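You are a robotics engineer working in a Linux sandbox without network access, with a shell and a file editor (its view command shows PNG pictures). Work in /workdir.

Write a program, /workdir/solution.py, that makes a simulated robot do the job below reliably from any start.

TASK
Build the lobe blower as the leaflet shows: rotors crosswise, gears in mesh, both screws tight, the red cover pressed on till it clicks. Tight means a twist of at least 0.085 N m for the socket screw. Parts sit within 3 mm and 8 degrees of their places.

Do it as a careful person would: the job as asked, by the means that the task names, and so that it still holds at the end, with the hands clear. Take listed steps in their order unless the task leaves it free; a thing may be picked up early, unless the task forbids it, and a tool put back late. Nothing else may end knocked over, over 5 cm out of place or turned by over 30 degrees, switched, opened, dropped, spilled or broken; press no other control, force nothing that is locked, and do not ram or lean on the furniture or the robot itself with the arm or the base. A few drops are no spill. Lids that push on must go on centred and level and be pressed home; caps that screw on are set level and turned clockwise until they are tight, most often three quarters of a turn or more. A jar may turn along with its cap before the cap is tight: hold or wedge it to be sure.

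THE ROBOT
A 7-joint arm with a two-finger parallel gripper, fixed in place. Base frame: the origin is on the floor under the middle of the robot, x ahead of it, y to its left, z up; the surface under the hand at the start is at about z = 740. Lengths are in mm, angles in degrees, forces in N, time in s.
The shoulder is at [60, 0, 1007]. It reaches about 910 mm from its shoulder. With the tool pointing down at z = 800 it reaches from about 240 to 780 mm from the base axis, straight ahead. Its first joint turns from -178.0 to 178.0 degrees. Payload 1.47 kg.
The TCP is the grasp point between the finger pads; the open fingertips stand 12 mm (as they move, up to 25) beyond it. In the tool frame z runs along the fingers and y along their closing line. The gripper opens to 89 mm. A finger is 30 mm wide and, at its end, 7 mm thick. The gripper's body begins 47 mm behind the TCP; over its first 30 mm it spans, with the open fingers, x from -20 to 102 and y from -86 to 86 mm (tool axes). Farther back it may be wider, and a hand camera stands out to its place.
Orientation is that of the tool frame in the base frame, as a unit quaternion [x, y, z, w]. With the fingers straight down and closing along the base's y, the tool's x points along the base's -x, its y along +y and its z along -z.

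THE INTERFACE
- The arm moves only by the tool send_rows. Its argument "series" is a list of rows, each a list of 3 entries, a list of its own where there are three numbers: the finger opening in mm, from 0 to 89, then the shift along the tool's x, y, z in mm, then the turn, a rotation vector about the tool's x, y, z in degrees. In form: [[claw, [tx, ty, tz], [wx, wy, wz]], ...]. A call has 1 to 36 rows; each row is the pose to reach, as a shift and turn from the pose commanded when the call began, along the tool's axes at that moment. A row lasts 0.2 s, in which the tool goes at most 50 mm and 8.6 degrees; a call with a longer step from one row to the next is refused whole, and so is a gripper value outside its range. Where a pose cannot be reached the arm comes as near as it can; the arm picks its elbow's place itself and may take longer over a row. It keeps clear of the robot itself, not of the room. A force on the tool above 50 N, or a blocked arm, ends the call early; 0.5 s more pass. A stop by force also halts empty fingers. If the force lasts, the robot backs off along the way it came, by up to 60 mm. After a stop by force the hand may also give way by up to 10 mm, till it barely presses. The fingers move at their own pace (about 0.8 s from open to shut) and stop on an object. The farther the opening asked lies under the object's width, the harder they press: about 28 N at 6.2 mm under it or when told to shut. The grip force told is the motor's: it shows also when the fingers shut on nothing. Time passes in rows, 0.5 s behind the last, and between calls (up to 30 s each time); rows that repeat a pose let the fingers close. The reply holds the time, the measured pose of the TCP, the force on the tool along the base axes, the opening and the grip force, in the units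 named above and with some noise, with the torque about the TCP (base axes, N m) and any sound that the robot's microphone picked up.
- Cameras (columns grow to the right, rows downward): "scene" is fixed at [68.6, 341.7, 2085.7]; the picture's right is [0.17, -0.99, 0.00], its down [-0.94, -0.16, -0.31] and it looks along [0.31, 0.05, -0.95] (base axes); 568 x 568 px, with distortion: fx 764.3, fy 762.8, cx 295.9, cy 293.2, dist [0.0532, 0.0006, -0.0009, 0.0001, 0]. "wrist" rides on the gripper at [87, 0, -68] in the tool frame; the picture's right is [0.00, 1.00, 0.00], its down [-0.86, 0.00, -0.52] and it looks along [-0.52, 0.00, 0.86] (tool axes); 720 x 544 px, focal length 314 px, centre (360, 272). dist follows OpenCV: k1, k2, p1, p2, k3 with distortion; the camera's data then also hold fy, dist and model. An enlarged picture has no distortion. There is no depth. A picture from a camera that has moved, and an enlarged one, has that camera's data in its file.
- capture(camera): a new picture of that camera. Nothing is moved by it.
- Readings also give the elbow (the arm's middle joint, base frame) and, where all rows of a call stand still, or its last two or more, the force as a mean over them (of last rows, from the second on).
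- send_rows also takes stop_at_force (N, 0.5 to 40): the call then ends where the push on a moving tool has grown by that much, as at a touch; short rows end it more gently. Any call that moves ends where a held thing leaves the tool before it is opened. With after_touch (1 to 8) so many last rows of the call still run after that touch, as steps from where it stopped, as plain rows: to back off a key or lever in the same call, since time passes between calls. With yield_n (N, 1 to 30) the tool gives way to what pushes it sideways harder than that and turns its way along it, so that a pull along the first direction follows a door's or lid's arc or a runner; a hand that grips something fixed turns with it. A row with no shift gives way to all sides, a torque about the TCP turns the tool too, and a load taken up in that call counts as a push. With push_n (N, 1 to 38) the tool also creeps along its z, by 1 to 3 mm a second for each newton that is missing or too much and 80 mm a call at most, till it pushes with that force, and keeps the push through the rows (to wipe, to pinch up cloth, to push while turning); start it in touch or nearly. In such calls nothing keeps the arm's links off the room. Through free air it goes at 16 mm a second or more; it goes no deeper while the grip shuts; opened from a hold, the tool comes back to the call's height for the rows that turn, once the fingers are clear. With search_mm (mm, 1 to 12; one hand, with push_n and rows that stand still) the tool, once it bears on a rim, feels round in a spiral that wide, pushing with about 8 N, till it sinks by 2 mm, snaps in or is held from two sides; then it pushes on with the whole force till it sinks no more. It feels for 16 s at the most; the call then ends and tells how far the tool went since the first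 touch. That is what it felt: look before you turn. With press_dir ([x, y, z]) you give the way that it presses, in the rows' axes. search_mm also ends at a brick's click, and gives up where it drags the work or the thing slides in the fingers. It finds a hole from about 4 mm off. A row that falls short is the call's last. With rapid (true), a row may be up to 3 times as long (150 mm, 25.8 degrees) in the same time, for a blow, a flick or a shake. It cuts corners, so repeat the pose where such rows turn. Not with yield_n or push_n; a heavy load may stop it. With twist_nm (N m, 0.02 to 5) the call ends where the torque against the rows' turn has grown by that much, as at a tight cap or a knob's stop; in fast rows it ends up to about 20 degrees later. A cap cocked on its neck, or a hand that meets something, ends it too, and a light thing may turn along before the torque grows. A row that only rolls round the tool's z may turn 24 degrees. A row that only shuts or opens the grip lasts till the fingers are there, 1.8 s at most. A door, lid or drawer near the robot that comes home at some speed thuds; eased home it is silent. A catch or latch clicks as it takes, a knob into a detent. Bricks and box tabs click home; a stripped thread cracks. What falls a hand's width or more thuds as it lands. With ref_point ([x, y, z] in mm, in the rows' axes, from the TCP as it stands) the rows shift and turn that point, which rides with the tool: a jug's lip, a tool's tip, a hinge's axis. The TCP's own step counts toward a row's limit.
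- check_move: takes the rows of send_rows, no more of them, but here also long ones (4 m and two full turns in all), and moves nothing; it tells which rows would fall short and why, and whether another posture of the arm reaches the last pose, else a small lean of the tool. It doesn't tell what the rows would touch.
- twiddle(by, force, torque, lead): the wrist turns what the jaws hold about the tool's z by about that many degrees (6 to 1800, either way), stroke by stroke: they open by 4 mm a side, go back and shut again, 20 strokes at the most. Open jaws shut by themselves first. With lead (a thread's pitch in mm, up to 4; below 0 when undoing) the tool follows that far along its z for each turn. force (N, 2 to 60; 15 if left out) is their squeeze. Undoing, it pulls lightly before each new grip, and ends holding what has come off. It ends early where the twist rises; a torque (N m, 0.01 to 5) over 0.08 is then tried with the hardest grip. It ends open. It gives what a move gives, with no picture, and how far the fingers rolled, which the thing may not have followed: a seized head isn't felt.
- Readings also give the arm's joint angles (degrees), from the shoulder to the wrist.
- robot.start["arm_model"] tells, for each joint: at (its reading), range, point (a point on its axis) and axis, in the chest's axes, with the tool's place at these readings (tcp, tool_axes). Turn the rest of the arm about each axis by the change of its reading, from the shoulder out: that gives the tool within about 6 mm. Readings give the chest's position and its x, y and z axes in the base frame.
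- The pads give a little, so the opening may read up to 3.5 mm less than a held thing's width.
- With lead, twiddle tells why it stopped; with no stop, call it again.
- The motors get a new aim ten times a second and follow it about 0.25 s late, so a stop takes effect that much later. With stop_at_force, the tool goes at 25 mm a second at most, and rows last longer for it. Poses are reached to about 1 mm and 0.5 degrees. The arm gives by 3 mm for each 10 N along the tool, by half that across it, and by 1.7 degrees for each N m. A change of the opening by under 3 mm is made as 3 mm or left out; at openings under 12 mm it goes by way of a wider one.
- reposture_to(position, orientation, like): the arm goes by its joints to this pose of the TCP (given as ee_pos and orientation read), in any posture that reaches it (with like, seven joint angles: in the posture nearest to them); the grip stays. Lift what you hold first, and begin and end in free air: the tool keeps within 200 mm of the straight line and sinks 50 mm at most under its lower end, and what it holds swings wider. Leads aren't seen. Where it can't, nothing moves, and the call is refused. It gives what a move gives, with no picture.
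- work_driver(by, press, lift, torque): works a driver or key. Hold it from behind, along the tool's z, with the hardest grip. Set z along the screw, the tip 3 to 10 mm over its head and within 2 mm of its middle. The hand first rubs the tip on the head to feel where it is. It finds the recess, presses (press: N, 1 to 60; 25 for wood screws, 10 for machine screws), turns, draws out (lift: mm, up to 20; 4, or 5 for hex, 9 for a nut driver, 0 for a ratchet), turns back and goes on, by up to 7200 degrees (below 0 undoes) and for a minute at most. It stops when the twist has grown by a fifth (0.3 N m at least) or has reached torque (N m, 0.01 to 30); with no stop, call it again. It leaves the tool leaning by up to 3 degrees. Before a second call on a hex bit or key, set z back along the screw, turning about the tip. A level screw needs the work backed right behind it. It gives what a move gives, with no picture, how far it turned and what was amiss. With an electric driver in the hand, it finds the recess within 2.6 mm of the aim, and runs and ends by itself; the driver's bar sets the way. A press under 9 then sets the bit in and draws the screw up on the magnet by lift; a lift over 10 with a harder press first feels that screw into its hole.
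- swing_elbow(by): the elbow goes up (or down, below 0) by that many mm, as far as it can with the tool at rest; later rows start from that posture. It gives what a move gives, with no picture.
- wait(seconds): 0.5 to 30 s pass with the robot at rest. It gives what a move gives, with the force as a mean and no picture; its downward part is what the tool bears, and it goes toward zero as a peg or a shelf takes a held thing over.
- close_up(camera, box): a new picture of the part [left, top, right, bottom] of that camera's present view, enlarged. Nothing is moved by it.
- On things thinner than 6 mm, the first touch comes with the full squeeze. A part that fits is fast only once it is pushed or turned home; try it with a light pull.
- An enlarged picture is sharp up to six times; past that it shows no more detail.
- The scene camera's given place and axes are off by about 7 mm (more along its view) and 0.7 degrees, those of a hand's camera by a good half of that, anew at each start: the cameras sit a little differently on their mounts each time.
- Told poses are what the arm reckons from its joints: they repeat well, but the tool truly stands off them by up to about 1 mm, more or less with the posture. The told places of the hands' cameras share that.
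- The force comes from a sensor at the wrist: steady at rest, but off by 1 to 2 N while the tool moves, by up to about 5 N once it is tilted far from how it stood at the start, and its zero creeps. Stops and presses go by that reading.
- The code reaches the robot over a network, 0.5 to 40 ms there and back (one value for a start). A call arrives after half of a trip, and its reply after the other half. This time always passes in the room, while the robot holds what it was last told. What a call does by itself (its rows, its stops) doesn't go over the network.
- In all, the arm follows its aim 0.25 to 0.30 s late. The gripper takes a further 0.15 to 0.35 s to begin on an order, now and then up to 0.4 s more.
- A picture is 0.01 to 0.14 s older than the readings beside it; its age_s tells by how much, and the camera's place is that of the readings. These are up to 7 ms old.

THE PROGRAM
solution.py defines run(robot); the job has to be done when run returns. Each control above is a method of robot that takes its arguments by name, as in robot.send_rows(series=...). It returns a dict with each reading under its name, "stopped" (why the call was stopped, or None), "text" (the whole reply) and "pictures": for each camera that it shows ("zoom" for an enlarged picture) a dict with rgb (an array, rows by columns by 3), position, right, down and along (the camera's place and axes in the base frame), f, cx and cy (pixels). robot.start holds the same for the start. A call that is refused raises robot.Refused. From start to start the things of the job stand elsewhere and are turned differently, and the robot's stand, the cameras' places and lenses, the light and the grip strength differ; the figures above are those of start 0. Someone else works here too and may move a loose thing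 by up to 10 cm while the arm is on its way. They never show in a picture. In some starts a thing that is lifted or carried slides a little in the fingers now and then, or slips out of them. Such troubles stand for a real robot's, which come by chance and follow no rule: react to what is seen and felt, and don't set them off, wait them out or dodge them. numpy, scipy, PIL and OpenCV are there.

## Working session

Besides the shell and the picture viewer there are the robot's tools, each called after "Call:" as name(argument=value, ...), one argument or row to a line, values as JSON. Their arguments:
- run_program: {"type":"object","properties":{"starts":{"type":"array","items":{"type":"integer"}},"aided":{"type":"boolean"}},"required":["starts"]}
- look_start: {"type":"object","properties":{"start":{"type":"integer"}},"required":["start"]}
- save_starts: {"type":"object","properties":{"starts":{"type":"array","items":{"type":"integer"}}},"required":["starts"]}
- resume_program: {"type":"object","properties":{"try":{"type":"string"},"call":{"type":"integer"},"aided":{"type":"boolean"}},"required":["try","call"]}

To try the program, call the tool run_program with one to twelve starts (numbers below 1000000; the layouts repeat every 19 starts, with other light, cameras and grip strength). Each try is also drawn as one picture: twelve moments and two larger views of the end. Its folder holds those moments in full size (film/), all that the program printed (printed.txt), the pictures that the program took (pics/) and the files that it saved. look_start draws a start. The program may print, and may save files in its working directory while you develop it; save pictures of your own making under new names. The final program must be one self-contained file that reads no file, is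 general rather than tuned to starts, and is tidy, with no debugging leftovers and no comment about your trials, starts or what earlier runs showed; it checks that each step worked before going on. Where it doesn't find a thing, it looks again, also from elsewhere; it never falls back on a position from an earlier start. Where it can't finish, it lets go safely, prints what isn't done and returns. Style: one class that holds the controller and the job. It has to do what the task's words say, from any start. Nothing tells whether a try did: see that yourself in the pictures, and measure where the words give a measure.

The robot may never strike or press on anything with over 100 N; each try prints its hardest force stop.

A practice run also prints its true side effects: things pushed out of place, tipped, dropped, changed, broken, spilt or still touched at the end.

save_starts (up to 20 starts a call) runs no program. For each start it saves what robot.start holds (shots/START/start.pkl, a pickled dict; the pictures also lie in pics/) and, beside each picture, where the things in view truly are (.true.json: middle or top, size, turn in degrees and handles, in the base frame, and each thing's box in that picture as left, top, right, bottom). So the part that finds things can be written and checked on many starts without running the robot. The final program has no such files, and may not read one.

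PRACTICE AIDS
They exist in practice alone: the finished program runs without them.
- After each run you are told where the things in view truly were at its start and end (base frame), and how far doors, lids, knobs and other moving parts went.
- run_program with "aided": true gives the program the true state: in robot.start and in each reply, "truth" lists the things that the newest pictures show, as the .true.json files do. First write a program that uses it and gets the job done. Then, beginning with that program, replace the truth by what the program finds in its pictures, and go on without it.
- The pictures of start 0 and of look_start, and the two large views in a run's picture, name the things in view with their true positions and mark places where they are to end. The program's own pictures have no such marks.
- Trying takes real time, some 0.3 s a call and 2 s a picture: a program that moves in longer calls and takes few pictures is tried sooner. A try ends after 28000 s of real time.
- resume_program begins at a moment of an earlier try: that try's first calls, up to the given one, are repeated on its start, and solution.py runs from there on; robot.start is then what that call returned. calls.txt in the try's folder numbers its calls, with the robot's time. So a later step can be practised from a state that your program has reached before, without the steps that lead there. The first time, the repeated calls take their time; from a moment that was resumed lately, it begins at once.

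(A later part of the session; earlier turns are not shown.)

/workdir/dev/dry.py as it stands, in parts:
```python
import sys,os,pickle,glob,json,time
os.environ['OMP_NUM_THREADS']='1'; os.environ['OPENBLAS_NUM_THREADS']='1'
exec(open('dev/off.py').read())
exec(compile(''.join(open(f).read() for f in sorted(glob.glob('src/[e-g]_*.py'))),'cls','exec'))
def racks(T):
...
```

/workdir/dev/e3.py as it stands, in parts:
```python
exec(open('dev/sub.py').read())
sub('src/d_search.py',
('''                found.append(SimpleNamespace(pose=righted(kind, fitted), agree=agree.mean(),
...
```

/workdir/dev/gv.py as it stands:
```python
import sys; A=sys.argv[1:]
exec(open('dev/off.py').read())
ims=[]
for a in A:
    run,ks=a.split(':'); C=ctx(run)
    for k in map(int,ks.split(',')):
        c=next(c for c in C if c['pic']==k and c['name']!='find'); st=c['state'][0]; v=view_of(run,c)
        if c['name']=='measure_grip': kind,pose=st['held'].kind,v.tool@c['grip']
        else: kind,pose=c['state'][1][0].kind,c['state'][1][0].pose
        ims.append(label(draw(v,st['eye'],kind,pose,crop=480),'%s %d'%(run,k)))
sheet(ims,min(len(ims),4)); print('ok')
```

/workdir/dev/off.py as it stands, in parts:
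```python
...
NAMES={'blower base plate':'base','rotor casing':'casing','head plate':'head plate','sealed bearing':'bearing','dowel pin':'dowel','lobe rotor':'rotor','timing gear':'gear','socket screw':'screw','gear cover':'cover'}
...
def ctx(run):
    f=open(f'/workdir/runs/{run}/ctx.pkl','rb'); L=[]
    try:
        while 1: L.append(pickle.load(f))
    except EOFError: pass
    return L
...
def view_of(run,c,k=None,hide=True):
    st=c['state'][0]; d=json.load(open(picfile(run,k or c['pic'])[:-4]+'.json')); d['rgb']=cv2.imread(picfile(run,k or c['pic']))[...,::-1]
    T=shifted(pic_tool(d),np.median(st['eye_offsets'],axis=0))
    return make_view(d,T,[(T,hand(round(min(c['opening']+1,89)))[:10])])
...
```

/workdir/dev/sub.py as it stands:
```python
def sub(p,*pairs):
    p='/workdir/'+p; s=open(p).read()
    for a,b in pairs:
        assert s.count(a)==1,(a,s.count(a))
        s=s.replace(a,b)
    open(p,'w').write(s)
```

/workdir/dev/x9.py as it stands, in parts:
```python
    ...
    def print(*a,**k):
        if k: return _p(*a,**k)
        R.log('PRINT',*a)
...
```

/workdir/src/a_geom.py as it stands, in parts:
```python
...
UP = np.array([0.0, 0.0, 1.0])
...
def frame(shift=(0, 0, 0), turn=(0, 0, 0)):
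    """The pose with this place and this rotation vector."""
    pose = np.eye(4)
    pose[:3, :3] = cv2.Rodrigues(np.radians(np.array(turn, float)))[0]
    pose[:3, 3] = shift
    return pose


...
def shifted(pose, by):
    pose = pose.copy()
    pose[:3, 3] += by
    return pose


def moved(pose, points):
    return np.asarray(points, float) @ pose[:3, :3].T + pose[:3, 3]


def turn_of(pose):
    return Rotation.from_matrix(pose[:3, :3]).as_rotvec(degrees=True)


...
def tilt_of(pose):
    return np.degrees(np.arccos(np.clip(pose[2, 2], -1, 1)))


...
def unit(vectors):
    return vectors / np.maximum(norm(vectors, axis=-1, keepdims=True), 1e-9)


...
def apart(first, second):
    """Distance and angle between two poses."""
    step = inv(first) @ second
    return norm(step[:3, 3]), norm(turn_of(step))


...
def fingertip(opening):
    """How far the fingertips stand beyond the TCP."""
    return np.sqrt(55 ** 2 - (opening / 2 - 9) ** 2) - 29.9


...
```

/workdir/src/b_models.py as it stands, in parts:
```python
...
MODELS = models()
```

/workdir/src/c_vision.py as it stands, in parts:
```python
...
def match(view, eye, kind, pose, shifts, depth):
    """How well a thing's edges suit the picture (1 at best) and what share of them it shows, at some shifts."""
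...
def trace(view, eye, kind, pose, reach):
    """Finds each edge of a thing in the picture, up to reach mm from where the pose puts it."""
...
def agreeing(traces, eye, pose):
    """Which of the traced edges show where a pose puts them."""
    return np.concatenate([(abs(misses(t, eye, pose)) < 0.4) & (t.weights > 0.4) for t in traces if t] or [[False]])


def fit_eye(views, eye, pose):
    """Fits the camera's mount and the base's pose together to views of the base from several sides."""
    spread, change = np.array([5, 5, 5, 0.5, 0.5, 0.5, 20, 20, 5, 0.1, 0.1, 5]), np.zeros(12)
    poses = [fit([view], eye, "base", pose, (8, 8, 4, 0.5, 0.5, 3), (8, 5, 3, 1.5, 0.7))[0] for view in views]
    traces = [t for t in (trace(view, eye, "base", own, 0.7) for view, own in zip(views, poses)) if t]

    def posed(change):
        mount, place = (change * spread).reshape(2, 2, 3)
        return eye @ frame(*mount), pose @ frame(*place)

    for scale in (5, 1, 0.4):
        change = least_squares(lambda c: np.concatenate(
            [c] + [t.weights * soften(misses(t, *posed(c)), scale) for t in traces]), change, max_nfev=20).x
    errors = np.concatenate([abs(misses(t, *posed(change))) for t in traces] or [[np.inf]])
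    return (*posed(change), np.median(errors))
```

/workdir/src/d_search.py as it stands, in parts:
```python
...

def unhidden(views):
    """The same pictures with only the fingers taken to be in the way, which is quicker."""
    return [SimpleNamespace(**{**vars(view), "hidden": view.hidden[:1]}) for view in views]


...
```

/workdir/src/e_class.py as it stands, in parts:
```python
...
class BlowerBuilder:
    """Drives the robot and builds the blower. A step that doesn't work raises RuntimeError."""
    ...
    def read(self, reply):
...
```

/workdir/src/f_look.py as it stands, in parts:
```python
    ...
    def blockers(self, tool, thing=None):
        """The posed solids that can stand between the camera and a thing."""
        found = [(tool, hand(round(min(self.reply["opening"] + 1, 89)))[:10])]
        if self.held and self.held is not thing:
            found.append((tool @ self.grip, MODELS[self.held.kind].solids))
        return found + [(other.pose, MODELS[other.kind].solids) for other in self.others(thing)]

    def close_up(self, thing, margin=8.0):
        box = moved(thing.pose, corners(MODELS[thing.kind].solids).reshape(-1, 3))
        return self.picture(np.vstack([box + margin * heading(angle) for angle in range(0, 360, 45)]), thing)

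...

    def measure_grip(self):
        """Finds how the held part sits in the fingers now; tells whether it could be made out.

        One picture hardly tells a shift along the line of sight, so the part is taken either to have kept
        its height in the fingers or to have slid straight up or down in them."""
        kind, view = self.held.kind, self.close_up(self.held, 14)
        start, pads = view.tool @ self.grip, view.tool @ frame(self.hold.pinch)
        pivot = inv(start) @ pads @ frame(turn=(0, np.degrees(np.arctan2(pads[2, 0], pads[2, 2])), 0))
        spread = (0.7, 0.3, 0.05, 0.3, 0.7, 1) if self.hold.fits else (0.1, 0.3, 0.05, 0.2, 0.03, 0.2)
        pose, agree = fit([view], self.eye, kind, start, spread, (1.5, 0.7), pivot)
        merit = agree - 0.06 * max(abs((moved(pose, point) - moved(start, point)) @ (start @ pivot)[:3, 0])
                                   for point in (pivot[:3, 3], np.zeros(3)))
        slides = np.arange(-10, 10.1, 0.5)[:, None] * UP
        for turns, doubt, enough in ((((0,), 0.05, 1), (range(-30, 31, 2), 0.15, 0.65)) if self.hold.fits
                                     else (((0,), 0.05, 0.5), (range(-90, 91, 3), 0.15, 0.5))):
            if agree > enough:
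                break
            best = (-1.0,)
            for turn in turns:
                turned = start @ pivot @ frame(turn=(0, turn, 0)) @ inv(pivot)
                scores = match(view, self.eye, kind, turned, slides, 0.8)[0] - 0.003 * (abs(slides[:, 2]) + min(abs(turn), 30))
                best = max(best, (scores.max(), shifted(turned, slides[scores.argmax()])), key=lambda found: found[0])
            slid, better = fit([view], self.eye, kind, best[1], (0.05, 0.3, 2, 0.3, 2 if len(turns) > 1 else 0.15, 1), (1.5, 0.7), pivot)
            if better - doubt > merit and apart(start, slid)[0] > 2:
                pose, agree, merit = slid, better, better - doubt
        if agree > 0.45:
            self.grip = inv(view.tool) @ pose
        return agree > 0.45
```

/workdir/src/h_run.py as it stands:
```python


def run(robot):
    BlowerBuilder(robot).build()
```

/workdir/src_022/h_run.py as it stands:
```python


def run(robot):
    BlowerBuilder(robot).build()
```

View /workdir/pics/m.png

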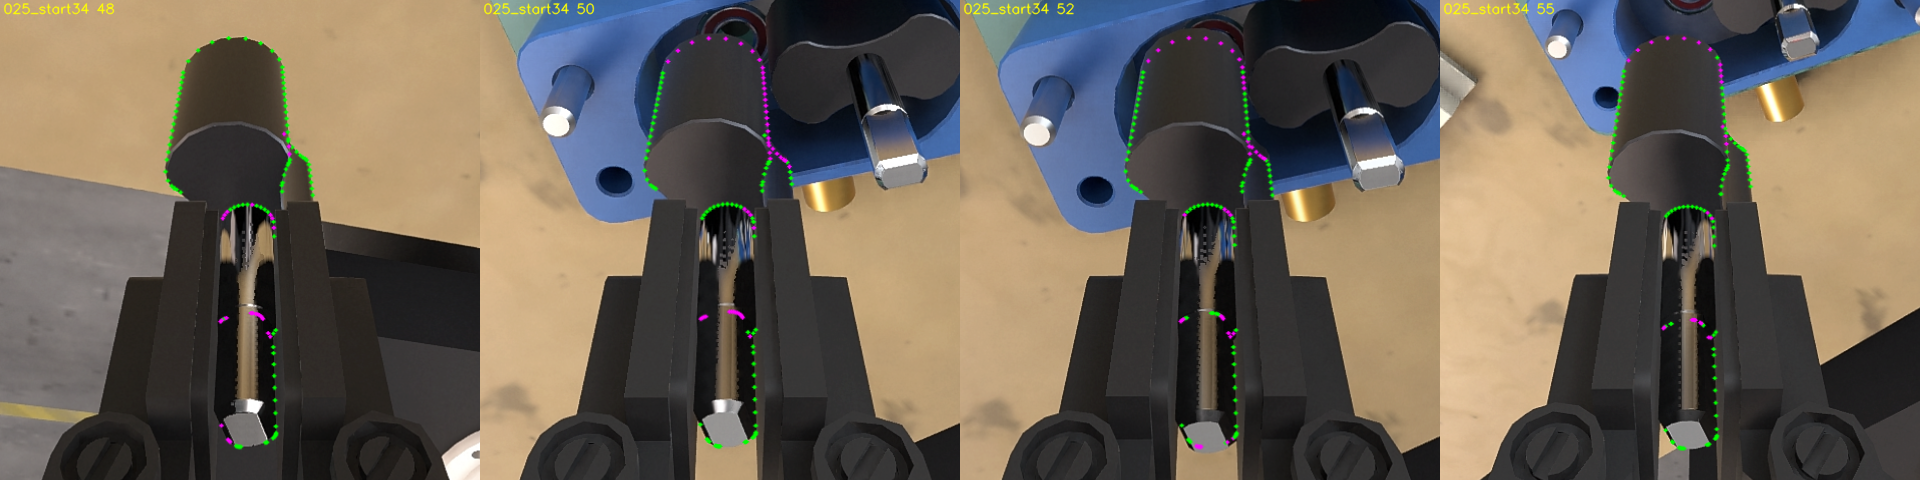

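```bash
cd /workdir; cp -r src src_025; python3 - <<'E'
import re
p='/workdir/src/f_look.py'; s=open(p).read()
i=s.index('    def measure_grip(self):')
s=s[:i]+'''    def measure_grip(self, clear=False):
        """Finds how the held part sits in the fingers now; tells whether it could be made out.

        One picture hardly tells a shift along the line of sight, so the part is taken to have stayed, settled,
        slid straight up or down, or slid and turned. Unless the bench behind it is clear, a change is doubted."""
        kind, view = self.held.kind, self.close_up(self.held, 20 if clear else 14)
        start, pads = view.tool @ self.grip, view.tool @ frame(self.hold.pinch)
        pivot = inv(start) @ pads @ frame(turn=(0, np.degrees(np.arctan2(pads[2, 0], pads[2, 2])), 0))
        slides, turns = np.arange(-10, 10.1, 0.5), np.r_[-90:-30:3, -30:30, 30:91:3]
        trusted, merit = clear and self.hold.fits, -1.0
        for turns, slides, spread, doubt, enough in (
                ([0], [0], (0.05, 0.3, 0.05, 0.2, 0.03, 0.2), 0, 2),
                ([0], [0], (0.7, 0.3, 0.05, 0.3, 0.7, 1), -0.05 if trusted else 0.05, 2 if self.hold.fits else 0.5),
                ([0], slides, (0.05, 0.3, 2, 0.3, 0.15, 1), 0.05, 2 if self.hold.fits else 0.5),
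                (turns, slides, (0.5, 0.3, 1, 0.3, 2, 1), 0.08 if trusted else 0.15, 0.85 if trusted else 0.5)):
            if merit > enough:
                break
            guess = slid(view, self.eye, kind, start, pivot, turns, slides)
            fitted, share = fit([view], self.eye, kind, guess, spread, (1.5, 0.7), pivot)
            drift = max(abs((moved(fitted, point) - moved(start, point)) @ (start @ pivot)[:3, 0])
                        for point in (pivot[:3, 3], np.zeros(3)))
            worth = share - doubt - 0.06 * drift * (len(slides) == 1)
            if worth > merit and (len(slides) == 1 or apart(start, fitted)[0] > 2):
                pose, agree, merit = fitted, share, worth
        if agree > 0.45:
            self.grip = inv(view.tool) @ pose
        return agree > 0.45
'''
open(p,'w').write(s)
exec(open('/workdir/dev/sub.py').read())
sub('src/d_search.py',('''def unhidden(views):''','''def slid(view, eye, kind, pose, pivot, turns, slides):
    """The pose that suits a picture best when a thing turns about the y of its frame pivot and slides upwards."""
    best, shifts = (-1.0, pose), np.outer(slides, UP)
    for turn in turns:
        turned = pose @ pivot @ frame(turn=(0, turn, 0)) @ inv(pivot)
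        scores = match(view, eye, kind, turned, shifts, 0.8)[0] - 0.003 * (abs(shifts[:, 2]) + min(abs(turn), 30) / 3)
        best = max(best, (scores.max(), shifted(turned, shifts[scores.argmax()])), key=lambda found: found[0])
    return best[1]


def unhidden(views):'''))
E
cat > dev/g3.py <<'E'
"""measure_grip tests: python3 dev/g3.py kinds(comma) run..."""
import os; os.environ['OMP_NUM_THREADS']='1'
exec(open('dev/off.py').read())
exec(compile(''.join(open(f).read() for f in sorted(glob.glob('src/[e-g]_*.py'))),'cls','exec'))
_fit=fit; AG=[]
def fit(*a,**k):
    r=_fit(*a,**k); AG.append(round(float(r[1]),2)); return r
from collections import defaultdict
S=defaultdict(list); V=int(os.environ.get('V',0))
for run in sys.argv[2:]:
    prev=None
    for c in ctx(run):
        first=prev is not None and prev['name']=='spot' and prev['state'][0]['held'] is None; prev=c
        if c['name']!='measure_grip': continue
        b=BlowerBuilder.__new__(BlowerBuilder); b.__dict__.update(c['state'][0]); b.reply={'opening':c['opening']}; k=b.held.kind
        if k not in sys.argv[1].split(',') : continue
        if not hasattr(b,'hold'): b.hold=SimpleNamespace(fits=True,pinch=(fingertip(b.width)-6)*UP)
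        if not b.hold.fits: continue
        v=view_of(run,c); v.hidden=b.blockers(v.tool,b.held); b.close_up=lambda *a:v; g0=b.grip; AG.clear()
        b.measure_grip(first); g1=b.grip; L=[x for x in c['truth'] if NAMES.get(x['name'])==k]
        def err(g):
            p=v.tool@g; m=moved(p,(0,0,MODELS[k].height/2))
            if not L: return 0*m,0
            x=min(L,key=lambda x:norm(x['centre']-m)); return (np.array(x['centre'])-m-[0,0,740-b.table]).round(1),round(x['tilt']-tilt_of(p),1)
        e0,e2=err(g0),err(g1); d=(v.tool@(g1-g0))[:3,3]
        if norm(d)>1.5 or abs(e2[0][2])>1.7 or norm(e2[0][:2])>1.6 or abs(e2[1])>1.6: print(run[1:].replace('start',''),k,c['pic'],'1st'*first,AG,'before',*e0,'new',*e2,'d',d.round(1),turn_of(g1@inv(g0))[1].round(1))
        for name,turn,sl in [('slide',0,3.3)]+[('t%d'%t,t,0) for t in (2,-2,5,-5,12,-12)]*first+[('t4s',4,3)]*first:
            P=frame(b.hold.pinch); b.grip=inv(v.tool)@shifted(v.tool@P@frame(turn=(0,turn,0))@inv(P)@g1,sl*UP); AG.clear(); b.measure_grip(first); d=(v.tool@(b.grip-g1))[:3,3]
            bad=norm(d[:2])>.8 or abs(d[2])>1.5 or apart(b.grip,g1)[1]>1.2; S[k,name+' 1st'*(first and name=='slide')].append(bad)
            if bad and V: print('   SIM',run,k,c['pic'],name,AG,d.round(1),round(apart(b.grip,g1)[1],1))
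for k in sys.argv[1].split(','): print(k,' '.join('%s:%d/%d'%(n,sum(v),len(v)) for (kk,n),v in S.items() if kk==k))
E
R="$(cd runs; ls -d 025_* 022_start{0,1,2,3})"; (timeout 570 python3 dev/g3.py screw,key $R > /tmp/a.txt 2>&1 & timeout 570 python3 dev/g3.py rotor,casing $R > /tmp/b.txt 2>&1; wait); cat /tmp/a.txt /tmp/b.txt | sed 's/  */ /g; s/\[ /[/g' | cut -c1-170
```

```text
22_2 screw 70 [0.78, 0.76, 0.78] before [3. -0.1 4.2] -0.1 new [3.1 -0.1 4.2] -0.1 d [-0. -0.1 0. ] -0.0
22_3 key 82 1st [0.54, 0.78, 0.86, 0.94] before [0. 0. 0.] 0 new [0. 0. 0.] 0 d [-0.2 0.2 -2.6] -0.0
22_3 key 92 [0.56, 0.66, 0.61] before [0. 0. 0.] 0 new [0. 0. 0.] 0 d [-0. -0. 3.3] -0.0
22_3 key 94 [0.62, 0.71, 0.74] before [0. 0. 0.] 0 new [0. 0. 0.] 0 d [-0.1 -0. 2.1] -0.0
25_32 screw 73 [0.65, 0.63, 0.65] before [0.4 -0.1 -0.6] 2.0 new [0.7 -0.2 -0.7] 1.8 d [-0.4 0.1 0. ] 0.0
25_32 screw 75 [0.64, 0.68, 0.67] before [1.5 3.4 -0.2] 7.8 new [1.6 3.3 -0.1] 7.7 d [-0.2 0.1 -0. ] 0.0
25_32 screw 77 [0.59, 0.6, 0.56] before [4.6 11.6 4.1] 28.7 new [4.7 11.6 4.1] 28.5 d [0.1 -0. 0. ] 0.0
25_34 key 88 1st [0.59, 0.77, 0.66, 0.79] before [0. -0. 0.] 0 new [0. -0. 0.] 0 d [-2.3 1.9 -0.6] -1.2
25_34 key 92 [0.66, 0.7, 0.65] before [0. -0. 0.] 0 new [0. -0. 0.] 0 d [0.9 -1.2 0. ] 0.0
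screw slide 1st:0/11 t2:0/11 t-2:2/11 t5:3/11 t-5:4/11 t12:2/11 t-12:2/11 t4s:3/11 slide:0/13
key slide 1st:0/4 t2:1/4 t-2:1/4 t5:1/4 t-5:1/4 t12:1/4 t-12:1/4 t4s:1/4 slide:5/19
22_0 rotor 58 [0.55, 0.55, 0.56] before [-0.7 0.8 8. ] 9.6 new [-0.8 0.8 8. ] 9.5 d [0.1 -0.1 -0. ] 0.0
22_0 rotor 60 [0.56, 0.56, 0.54] before [-0.8 -0.2 9.2] 9.8 new [-1.1 0.1 9.2] 9.7 d [0.4 -0.4 0. ] 0.0
22_0 rotor 62 [0.55, 0.62, 0.66] before [-0.8 0.4 8.7] 7.5 new [-1.1 0.6 2.5] 7.5 d [0.6 -0.4 6.1] 0.2
22_0 rotor 64 [0.5, 0.62, 0.72] before [-2.2 0.3 9.3] 6.7 new [-2.2 0.4 1.1] 6.3 d [0.2 -0.4 8.2] -0.0
22_0 rotor 66 [0.53, 0.54, 0.57] before [-2.1 -0.7 8.9] 3.6 new [-2.1 -0.6 8.9] 3.4 d [0.3 -0.2 0. ] -0.0
22_2 rotor 45 [0.43, 0.56, 0.52, 0.5] before [-0.2 1.7 6.1] 13.7 new [-0.2 1.6 -0.4] 13.4 d [-0.4 0.2 6.5] 0.1
25_32 rotor 42 [0.41, 0.51, 0.68] before [0.7 0.5 -5.1] 0.7 new [0.8 0.5 0.6] 0.9 d [-0.2 -0. -5.6] -0.2
25_34 rotor 52 [0.65, 0.67, 0.58] before [1.4 -1.2 0.7] 4.7 new [1.3 -1.3 0.7] 4.7 d [0.2 0.2 0. ] 0.0
25_34 rotor 54 [0.62, 0.67, 0.63] before [1.3 -1. 1. ] 4.8 new [1.3 -1. 0.9] 4.7 d [0.1 0.1 0.1] 0.0
25_34 rotor 55 [0.66, 0.79, 0.6] before [1.3 -1.1 1.2] 3.5 new [1.3 -1.1 1.2] 3.3 d [0.1 0.1 0. ] 0.0
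rotor slide 1st:0/16 t2:0/16 t-2:0/16 t5:0/16 t-5:0/16 t12:0/16 t-12:0/16 t4s:2/16 slide:6/27
casing slide 1st:0/8 t2:0/8 t-2:0/8 t5:1/8 t-5:0/8 t12:1/8 t-12:0/8 t4s:1/8 slide:0/9
```

```bash
cd /workdir; R="$(cd runs; ls -d 025_* 022_start{0,1,2,3})"; (V=1 timeout 570 python3 dev/g3.py screw,key $R > /tmp/a.txt 2>&1 & V=1 timeout 570 python3 dev/g3.py rotor,casing $R > /tmp/b.txt 2>&1; wait); cat /tmp/a.txt /tmp/b.txt | grep SIM | sed 's/  */ /g; s/\[ /[/g; s/SIM 0//; s/_start/_/' | cut -c1-170;  python3 dev/gv.py 025_start34:88,92 022_start3:82,92
```

```text
 22_3 screw 72 t-2 [0.72, 0.73, 0.65, 0.76] [-1. 1.7 0. ] 2.0
 22_3 screw 72 t5 [0.54, 0.49, 0.46, 0.76] [-0.5 0.7 -1.8] 0.7
 22_3 screw 72 t-5 [0.68, 0.65, 0.66, 0.76] [-0.5 0.7 -1.8] 0.7
 22_3 screw 72 t12 [0.4, 0.46, 0.42, 0.76] [-0.5 0.8 -1.8] 0.8
 22_3 screw 72 t-12 [0.64, 0.61, 0.56, 0.75] [-0.5 0.7 -1.8] 0.8
 22_3 screw 72 t4s [0.48, 0.65, 0.49, 0.76] [-0.4 0.6 -1.6] 0.8
 22_3 screw 77 t-2 [0.7, 0.73, 0.67, 0.76] [2. -0.6 -0. ] 2.0
 22_3 screw 77 t5 [0.57, 0.51, 0.51, 0.76] [1. -0.3 -1.6] 0.6
 22_3 screw 77 t-5 [0.69, 0.63, 0.62, 0.76] [5.1 -1.4 0. ] 5.0
 22_3 screw 77 t12 [0.45, 0.41, 0.42, 0.76] [1. -0.3 -1.6] 0.6
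 22_3 screw 77 t-12 [0.64, 0.64, 0.55, 0.76] [1. -0.3 -1.5] 0.6
 22_3 screw 77 t4s [0.41, 0.65, 0.52, 0.76] [0.9 -0.2 -1.4] 0.7
 22_3 key 82 t2 [0.74, 0.81, 0.88, 0.88] [0.7 0.5 1.7] 0.4
 22_3 key 82 t-2 [0.66, 0.91, 0.81] [-2.8 -2.8 0.4] 3.0
 22_3 key 82 t5 [0.6, 0.68, 0.78, 0.88] [0.8 0.7 1.8] 0.3
 22_3 key 82 t-5 [0.5, 0.84, 0.56, 0.94] [-0.7 -0.8 1.2] 1.4
 22_3 key 82 t12 [0.49, 0.58, 0.51, 0.88] [1.1 1. 1.9] 0.1
 22_3 key 82 t-12 [0.42, 0.58, 0.55, 0.94] [-1.1 -1.1 1.1] 1.6
 22_3 key 82 t4s [0.78, 0.79, 0.8, 0.9] [0.4 0.3 1.7] 0.5
 22_3 key 84 slide [0.33, 0.67, 0.59] [0.6 1.4 3.3] 0.5
 22_3 key 86 slide [0.62, 0.7, 0.57] [0.2 -0.1 3.3] 0.1
 22_3 key 88 slide [0.64, 0.67, 0.6] [0.1 -0. 3.3] 0.2
 22_3 key 90 slide [0.55, 0.62, 0.54] [0.1 -0.1 3.3] 0.1
 22_3 key 93 slide [0.75, 0.79, 0.81] [0. -0.1 3.3] 0.2
 25_32 screw 71 t-5 [0.71, 0.75, 0.61, 0.69] [-5. 1.5 0.5] 5.0
 25_32 screw 71 t4s [0.56, 0.74, 0.6, 0.67] [1.4 -0.5 2.9] 1.8
 25_34 screw 78 t5 [0.63, 0.57, 0.61, 0.86] [-0.7 -0.4 -1.4] 0.4
 25_34 screw 78 t-5 [0.75, 0.8, 0.79, 0.86] [-3.6 -1.9 0.2] 4.2
 22_0 casing 43 t5 [0.15, 0.16, 0.4, 0.52] [0.8 -1.1 -3.9] 5.2
 22_0 casing 43 t12 [0.14, 0.2, 0.17, 0.53] [0.8 -1. -3.9] 5.2
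 22_0 casing 43 t4s [0.25, 0.34, 0.35, 0.53] [0.8 -1.1 -3.9] 5.2
 22_0 rotor 58 slide [0.55, 0.62, 0.54] [0. 0. 3.3] 0.1
 22_0 rotor 60 slide [0.57, 0.59, 0.61] [0.1 -0.1 3.3] 0.2
 22_0 rotor 62 slide [0.62, 0.68, 0.62] [0.1 -0.1 3.3] 0.1
 22_0 rotor 66 slide [0.58, 0.57, 0.56] [0.1 -0.1 3.3] 0.2
 25_31 rotor 49 t4s [0.31, 0.82, 0.45, 0.84] [-0.7 -0.9 -1.2] 1.2
 25_32 rotor 47 slide [0.5, 0.56, 0.58] [-0.1 -0.2 -5.7] 0.4
 25_33 rotor 40 t4s [0.57, 0.82, 0.67, 0.82] [0.3 2.4 3. ] 2.9
 25_34 rotor 70 slide [0.55, 0.57, 0.62] [-0. -0. 3.3] 0.1
ok
```

View /workdir/pics/m.png

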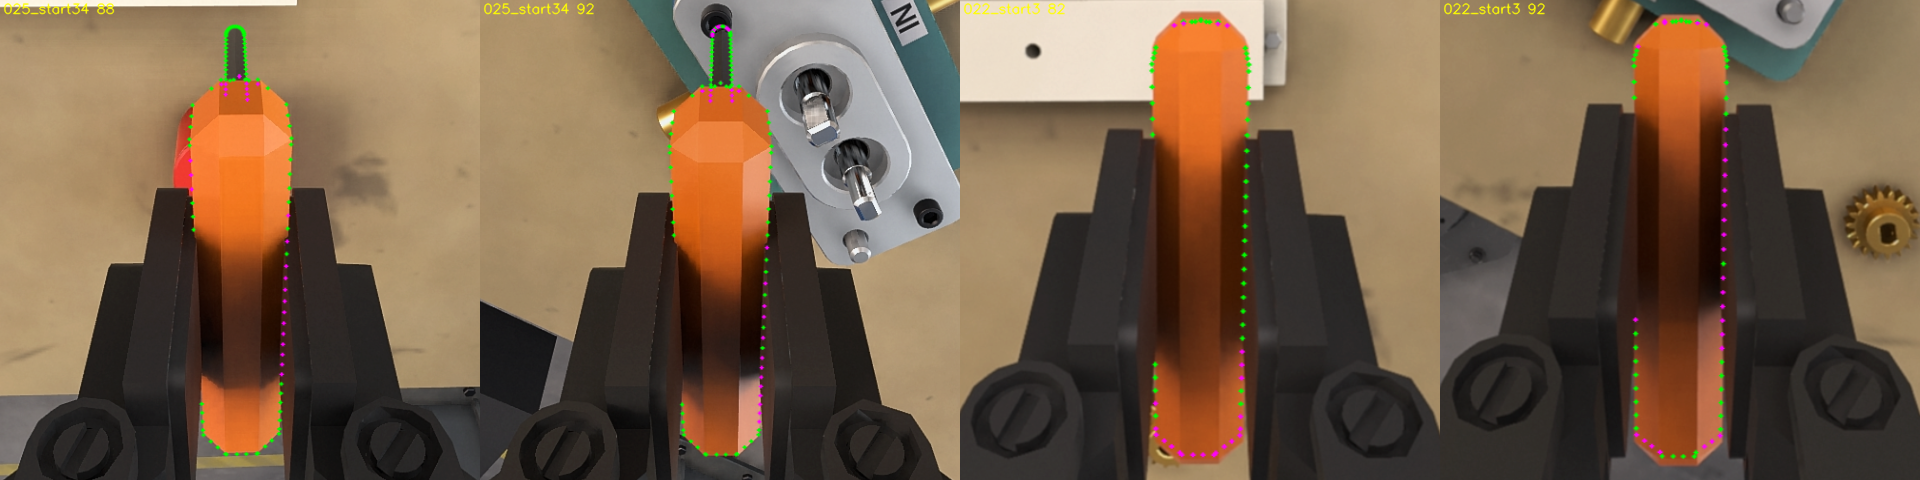

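```bash
cd /workdir; python3 - <<'E'
exec(open('/workdir/dev/sub.py').read())
sub('src/f_look.py',
('''            fitted, share = fit([view], self.eye, kind, guess, spread, (1.5, 0.7), pivot)
''','''            fitted, share = fit([view], self.eye, kind, guess, spread, (1.5, 0.7), pivot)
            support.append(crosswise(view, self.eye, kind, fitted))
'''),
('''            worth = share - doubt - 0.06 * drift * (len(slides) == 1)
''','''            worth = support[-1][0] / max(support[0][1], support[-1][1], 1) - doubt - 0.06 * drift * (len(slides) == 1)
'''),
('''trusted, merit = clear and self.hold.fits, -1.0''','''trusted, merit, support = clear and self.hold.fits, -1.0, []'''),
('''(turns, slides, (0.5, 0.3, 1, 0.3, 2, 1), 0.08 if trusted else 0.15,''','''(turns, slides, (0.15, 0.3, 1, 0.3, 2, 1), 0.08 if trusted else 0.15,'''))
sub('src/c_vision.py',('''def fit_eye(''','''def crosswise(view, eye, kind, pose):
    """How many of a thing's edges agree with a picture, and of how many; those that run across it count most."""
    traced = trace(view, eye, kind, pose, 0.7)
    weights = 0.1 + abs(unit(traced.normals)[:, 1]) if traced else np.zeros(1)
    return weights @ agreeing([traced], eye, pose), weights.sum()


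def fit_eye('''))
sub('dev/g3.py',('''from collections''','''_cw=crosswise
def crosswise(*a):
    r=_cw(*a); AG[-1]=round(float(r[0]/max(r[1],1)),2); return r
from collections'''),("        if not b.hold.fits: continue\n","        if not b.hold.fits or k=='key' and run=='022_start3': continue\n"))
E
R="$(cd runs; ls -d 025_* 022_start{0,1,2,3})"; (V=1 timeout 570 python3 dev/g3.py screw,key,dowel $R > /tmp/a.txt 2>&1 & V=1 timeout 570 python3 dev/g3.py rotor,casing $R > /tmp/b.txt 2>&1; wait); cat /tmp/a.txt /tmp/b.txt | sed 's/  */ /g; s/\[ /[/g; s/SIM 0/S/; s/_start/_/' | cut -c1-150
```

```text
 S22_0 dowel 30 t5 [0.23, 0.65, 0.71, 0.75] [0.1 4.1 6.6] 4.9
 S22_0 dowel 30 t-5 [0.45, 0.61, 0.83, 0.75] [-0.2 -3.7 -5.4] 4.5
 S22_0 dowel 30 t12 [0.32, 0.44, 0.66, 0.77] [-0.1 -1.8 -3. ] 2.3
 S22_0 dowel 30 t-12 [0.63, 0.63, 0.66, 0.76] [-0.1 -1.8 -3. ] 2.3
 S22_0 dowel 35 t2 [0.32, 0.7, 0.56, 0.67] [0. 0.1 0. ] 1.5
 S22_0 dowel 35 t5 [0.46, 0.48, 0.84, 0.7] [2.1 3.7 7. ] 5.1
 S22_0 dowel 35 t-5 [0.37, 0.66, 0.57, 0.69] [-1.9 -3.3 0.1] 3.4
 S22_0 dowel 35 t12 [0.41, 0.63, 0.54, 0.57] [6.5 10.9 1.3] 13.0
 S22_0 dowel 35 t-12 [0.65, 0.65, 0.53, 0.75] [-7.3 -12.5 7.6] 17.4
 S22_0 dowel 35 t4s [0.45, 0.77, 0.85, 0.61] [1.7 3. 5.7] 4.2
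 S22_2 dowel 31 t5 [0.13, 0.66, 0.68, 0.53] [2.3 3.9 0.1] 3.8
 S22_2 dowel 31 t-5 [0.37, 0.79, 0.74, 0.65] [-2. -3.4 0.1] 3.3
 S22_2 dowel 31 t12 [0.27, 0.31, 0.64, 0.62] [5.2 8.8 -1. ] 12.0
 S22_2 dowel 31 t-12 [0.45, 0.61, 0.68, 0.62] [-5.7 -8.4 4.1] 11.9
 S22_2 dowel 31 t4s [0.32, 0.76, 0.79, 0.77] [1.1 1.9 3.1] 3.6
22_2 screw 70 [0.73, 0.67, 0.7] before [3. -0.1 4.2] -0.1 new [3.1 -0.1 4.2] -0.1 d [-0. -0.1 0. ] -0.0
 S22_2 screw 70 slide [0.24, 0.87, 0.7] [1.9 0.3 3.3] 0.4
 S22_3 dowel 35 t-5 [0.42, 0.56, 0.57, 0.58] [-2. -2.1 0.1] 2.9
 S22_3 dowel 35 t-12 [0.56, 0.57, 0.55, 0.58] [-6.9 -7.1 1.1] 12.0
 S22_3 dowel 35 t4s [0.21, 0.53, 0.71, 0.49] [2.6 2.5 6.5] 4.3
 S22_3 screw 72 slide [0.29, 0.47, 0.64, 0.72] [-0.4 0.6 -1.6] 0.8
 S22_3 screw 72 t-2 [0.6, 0.71, 0.51, 0.72] [-0.5 0.7 -1.6] 0.8
 S22_3 screw 72 t5 [0.39, 0.37, 0.34, 0.74] [-0.5 0.7 -1.6] 0.8
 S22_3 screw 72 t-5 [0.56, 0.5, 0.57, 0.72] [-0.5 0.7 -1.6] 0.8
 S22_3 screw 72 t12 [0.31, 0.52, 0.39, 0.75] [-0.5 0.6 -1.6] 0.9
 S22_3 screw 72 t-12 [0.55, 0.45, 0.51, 0.72] [-0.5 0.7 -1.7] 0.8
 S22_3 screw 77 t5 [0.49, 0.45, 0.39, 0.7] [0.8 -0.2 -1.2] 0.8
 S22_3 screw 77 t-5 [0.55, 0.46, 0.48, 0.7] [0.8 -0.2 -1.3] 0.8
 S22_3 screw 77 t12 [0.39, 0.4, 0.37, 0.7] [0.8 -0.2 -1.2] 0.8
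 S22_3 screw 77 t-12 [0.56, 0.42, 0.49, 0.7] [0.8 -0.2 -1.3] 0.7
 S25_31 dowel 27 slide [0.26, 0.74, 0.65, 0.79] [0.1 3.4 5. ] 4.4
 S25_31 dowel 27 t2 [0.42, 0.69, 0.68, 0.8] [-0.1 -1.9 -2.8] 2.2
 S25_31 dowel 27 t5 [0.31, 0.45, 0.81, 0.82] [0.1 3.8 5.3] 4.6
 S25_31 dowel 27 t-5 [0.41, 0.64, 0.77, 0.86] [-0.1 -1.9 -2.9] 2.3
 S25_31 dowel 27 t12 [0.43, 0.52, 0.76, 0.8] [-0.2 10.3 -4.8] 12.2
 S25_31 dowel 27 t-12 [0.62, 0.61, 0.64, 0.86] [-0.1 -1.9 -2.8] 2.5
 S25_31 dowel 27 t4s [0.19, 0.5, 0.81, 0.81] [0.1 3.5 5.3] 4.1
 S25_32 dowel 31 t5 [0.1, 0.66, 0.87, 0.69] [1.9 3.4 5.5] 4.7
 S25_32 dowel 31 t-5 [0.45, 0.82, 0.69, 0.71] [-2.1 -3.6 0.1] 3.4
 S25_32 dowel 31 t12 [0.47, 0.52, 0.73, 0.64] [5.3 8.8 -5.1] 12.2
 S25_32 dowel 31 t-12 [0.64, 0.63, 0.55, 0.67] [-5.3 -8.5 0.9] 12.0
 S25_32 dowel 31 t4s [0.39, 0.85, 0.86, 0.54] [1.1 1.8 3.2] 3.9
 S25_32 screw 71 t-5 [0.54, 0.6, 0.43, 0.61] [-5. 1.5 0.5] 5.0
 S25_32 screw 71 t4s [0.31, 0.66, 0.55, 0.75] [-38.9 10.4 15. ] 43.8
25_32 screw 73 [0.66, 0.69, 0.66] before [0.4 -0.1 -0.6] 2.0 new [0.7 -0.2 -0.7] 1.8 d [-0.4 0.1 0. ] 0.0
25_32 screw 75 [0.64, 0.68, 0.64] before [1.5 3.4 -0.2] 7.8 new [1.6 3.3 -0.1] 7.7 d [-0.2 0.1 -0. ] 0.0
25_32 screw 77 [0.56, 0.6, 0.59] before [4.6 11.6 4.1] 28.7 new [4.7 11.6 4.1] 28.5 d [0.1 -0. 0. ] 0.0
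 S25_32 screw 77 slide [0.32, 0.48, 0.55, 0.71] [-14.4 -36.8 19.5] 45.2
 S25_33 dowel 31 t5 [0.2, 0.56, 0.67, 0.4] [2.2 3.8 7.6] 5.2
 S25_33 dowel 31 t-5 [0.44, 0.66, 0.66, 0.55] [-1.9 -3.6 0.1] 3.6
 S25_33 dowel 31 t12 [0.37, 0.38, 0.7, 0.4] [5.1 8.6 -5.4] 12.0
 S25_33 dowel 31 t-12 [0.56, 0.6, 0.54, 0.36] [-4.7 -8.8 1.1] 12.0
 S25_33 dowel 31 t4s [0.19, 0.48, 0.49, 0.49] [0.9 1.8 3.1] 3.3
 S25_34 dowel 28 t5 [0.34, 0.7, 0.46, 0.59] [3. 2.9 0.1] 3.6
 S25_34 dowel 28 t-5 [0.4, 0.64, 0.69, 0.6] [-3. -2.9 0.1] 3.6
 S25_34 dowel 28 t12 [0.61, 0.69, 0.68, 0.59] [7.7 8.4 1.2] 13.1
 S25_34 dowel 28 t-12 [0.57, 0.62, 0.47, 0.58] [-6.3 -7. 1.1] 11.8
 S25_34 dowel 28 t4s [0.49, 0.82, 0.5, 0.6] [1.4 1.4 3. ] 2.9
25_34 key 88 1st [0.5, 0.85, 0.65, 0.85] before [0. -0. 0.] 0 new [0. -0. 0.] 0 d [-2. 1.9 -0.1] -1.2
25_34 key 92 [0.6, 0.69, 0.6] before [0. -0. 0.] 0 new [0. -0. 0.] 0 d [0.9 -1.2 0. ] 0.0
screw slide 1st:1/11 t2:0/11 t-2:1/11 t5:2/11 t-5:3/11 t12:2/11 t-12:2/11 t4s:1/11 slide:2/13
key slide 1st:0/3 t2:0/3 t-2:0/3 t5:0/3 t-5:0/3 t12:0/3 t-12:0/3 t4s:0/3 slide:0/12
dowel slide 1st:1/16 t2:2/16 t-2:0/16 t5:7/16 t-5:8/16 t12:7/16 t-12:8/16 t4s:7/16 slide:0/16
 S22_0 casing 43 t5 [0.1, 0.13, 0.38, 0.53] [1. -1.4 -3.6] 5.4
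 S22_0 casing 43 t12 [0.11, 0.18, 0.18, 0.51] [1. -1.3 -3.7] 5.4
 S22_0 casing 43 t4s [0.18, 0.29, 0.3, 0.52] [1. -1.4 -3.6] 5.4
22_0 rotor 58 [0.65, 0.53, 0.51] before [-0.7 0.8 8. ] 9.6 new [-0.8 0.8 8. ] 9.5 d [0.1 -0.1 -0. ] 0.0
 S22_0 rotor 58 slide [0.55, 0.62, 0.5] [0. 0. 3.3] 0.1
22_0 rotor 60 [0.59, 0.55, 0.55] before [-0.8 -0.2 9.2] 9.8 new [-1.1 0.1 9.2] 9.7 d [0.4 -0.4 0. ] 0.0
 S22_0 rotor 60 slide [0.51, 0.51, 0.57] [0.1 -0.1 3.3] 0.2
22_0 rotor 62 [0.51, 0.54, 0.58] before [-0.8 0.4 8.7] 7.5 new [-1.3 0.9 8.7] 7.4 d [0.7 -0.8 -0. ] 0.0
 S22_0 rotor 62 slide [0.52, 0.51, 0.64] [0.3 0.1 7.4] 1.5
22_0 rotor 64 [0.46, 0.54, 0.65, 0.76] before [-2.2 0.3 9.3] 6.7 new [6.9 9.3 7.4] -34.0 d [-29.7 -30.2 13. ] -40.7
 S22_0 rotor 64 slide [0.44, 0.46, 0.66, 0.73] [0.3 -1.8 6.3] 1.9
22_0 rotor 66 [0.58, 0.56, 0.52] before [-2.1 -0.7 8.9] 3.6 new [-2.1 -0.6 8.9] 3.4 d [0.3 -0.2 0. ] -0.0
 S22_0 rotor 66 slide [0.57, 0.5, 0.53] [0.1 -0.1 3.3] 0.2
22_2 rotor 45 [0.46, 0.47, 0.6] before [-0.2 1.7 6.1] 13.7 new [-0.2 1.6 -0.4] 13.4 d [-0.4 0.2 6.5] 0.1
 S25_31 rotor 49 t4s [0.17, 0.82, 0.38, 0.78] [-0.8 -0.9 -1.1] 1.2
25_32 rotor 42 [0.36, 0.34, 0.65] before [0.7 0.5 -5.1] 0.7 new [0.8 0.5 0.6] 0.9 d [-0.2 -0. -5.6] -0.2
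 S25_32 rotor 47 slide [0.33, 0.41, 0.53, 0.48] [-0.1 -0.2 -5.7] 0.4
 S25_33 rotor 40 t4s [0.44, 0.8, 0.57, 0.7] [0.3 2.4 3. ] 2.9
25_34 rotor 52 [0.55, 0.56, 0.43] before [1.4 -1.2 0.7] 4.7 new [1.3 -1.3 0.7] 4.7 d [0.2 0.2 0. ] 0.0
25_34 rotor 54 [0.54, 0.51, 0.5] before [1.3 -1. 1. ] 4.8 new [1.3 -1. 0.9] 4.7 d [0.1 0.1 0.1] 0.0
 S25_34 rotor 54 slide [0.29, 0.65, 0.48, 0.37] [0.8 -1. 3.3] 1.1
25_34 rotor 55 [0.53, 0.74, 0.44] before [1.3 -1.1 1.2] 3.5 new [1.3 -1.1 1.2] 3.3 d [0.1 0.1 0. ] 0.0
 S25_34 rotor 70 slide [0.32, 0.32, 0.4, 0.5] [-0. -0. 3.3] 0.1
rotor slide 1st:0/16 t2:0/16 t-2:0/16 t5:0/16 t-5:0/16 t12:0/16 t-12:0/16 t4s:2/16 slide:8/27
casing slide 1st:0/8 t2:0/8 t-2:0/8 t5:1/8 t-5:0/8 t12:1/8 t-12:0/8 t4s:1/8 slide:0/9
```

```bash
cd /workdir; ls; ls dev; wc -l src/*.py; cat dev/build.sh
```

```text
dev
pics
runs
shots
solution.py
src
src_022
src_025
start0
ba.py
build.sh
d13.py
dbg.py
dry.py
e1.py
e2.py
e3.py
e4.py
e5.py
eye5.pkl
f1.py
f2.py
f3.py
g1.py
g2.py
g3.py
gv.py
k1.py
kin_t.py
lf.sh
lg.sh
lib0.py
lie.py
lie2.py
log.py
meas.py
meas2.py
mont.py
off.py
p1.py
pv.py
q1.py
r1.py
r2.py
rdry.py
res.py
s0.py
s1.py
s2.py
s3.py
s4.py
sdry.py
slips.py
sub.py
sv.py
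t1.py
t2.py
t3.py
t4.py
t5.py
tab.py
v0.py
x1.py
x2.py
x3.py
x4.py
x5.py
x6.py
x7.py
x8.py
x9.py
xlib.py
y1.py
   247 src/a_geom.py
   135 src/b_models.py
   202 src/c_vision.py
   412 src/d_search.py
   310 src/e_class.py
   238 src/f_look.py
   392 src/g_job.py
     4 src/h_run.py
  1940 total
#!/bin/bash
cd /workdir; cat src/[a-g]_*.py "${@:-src/h_run.py}" > solution.py; python3 -c "import ast;ast.parse(open('solution.py').read())"
```

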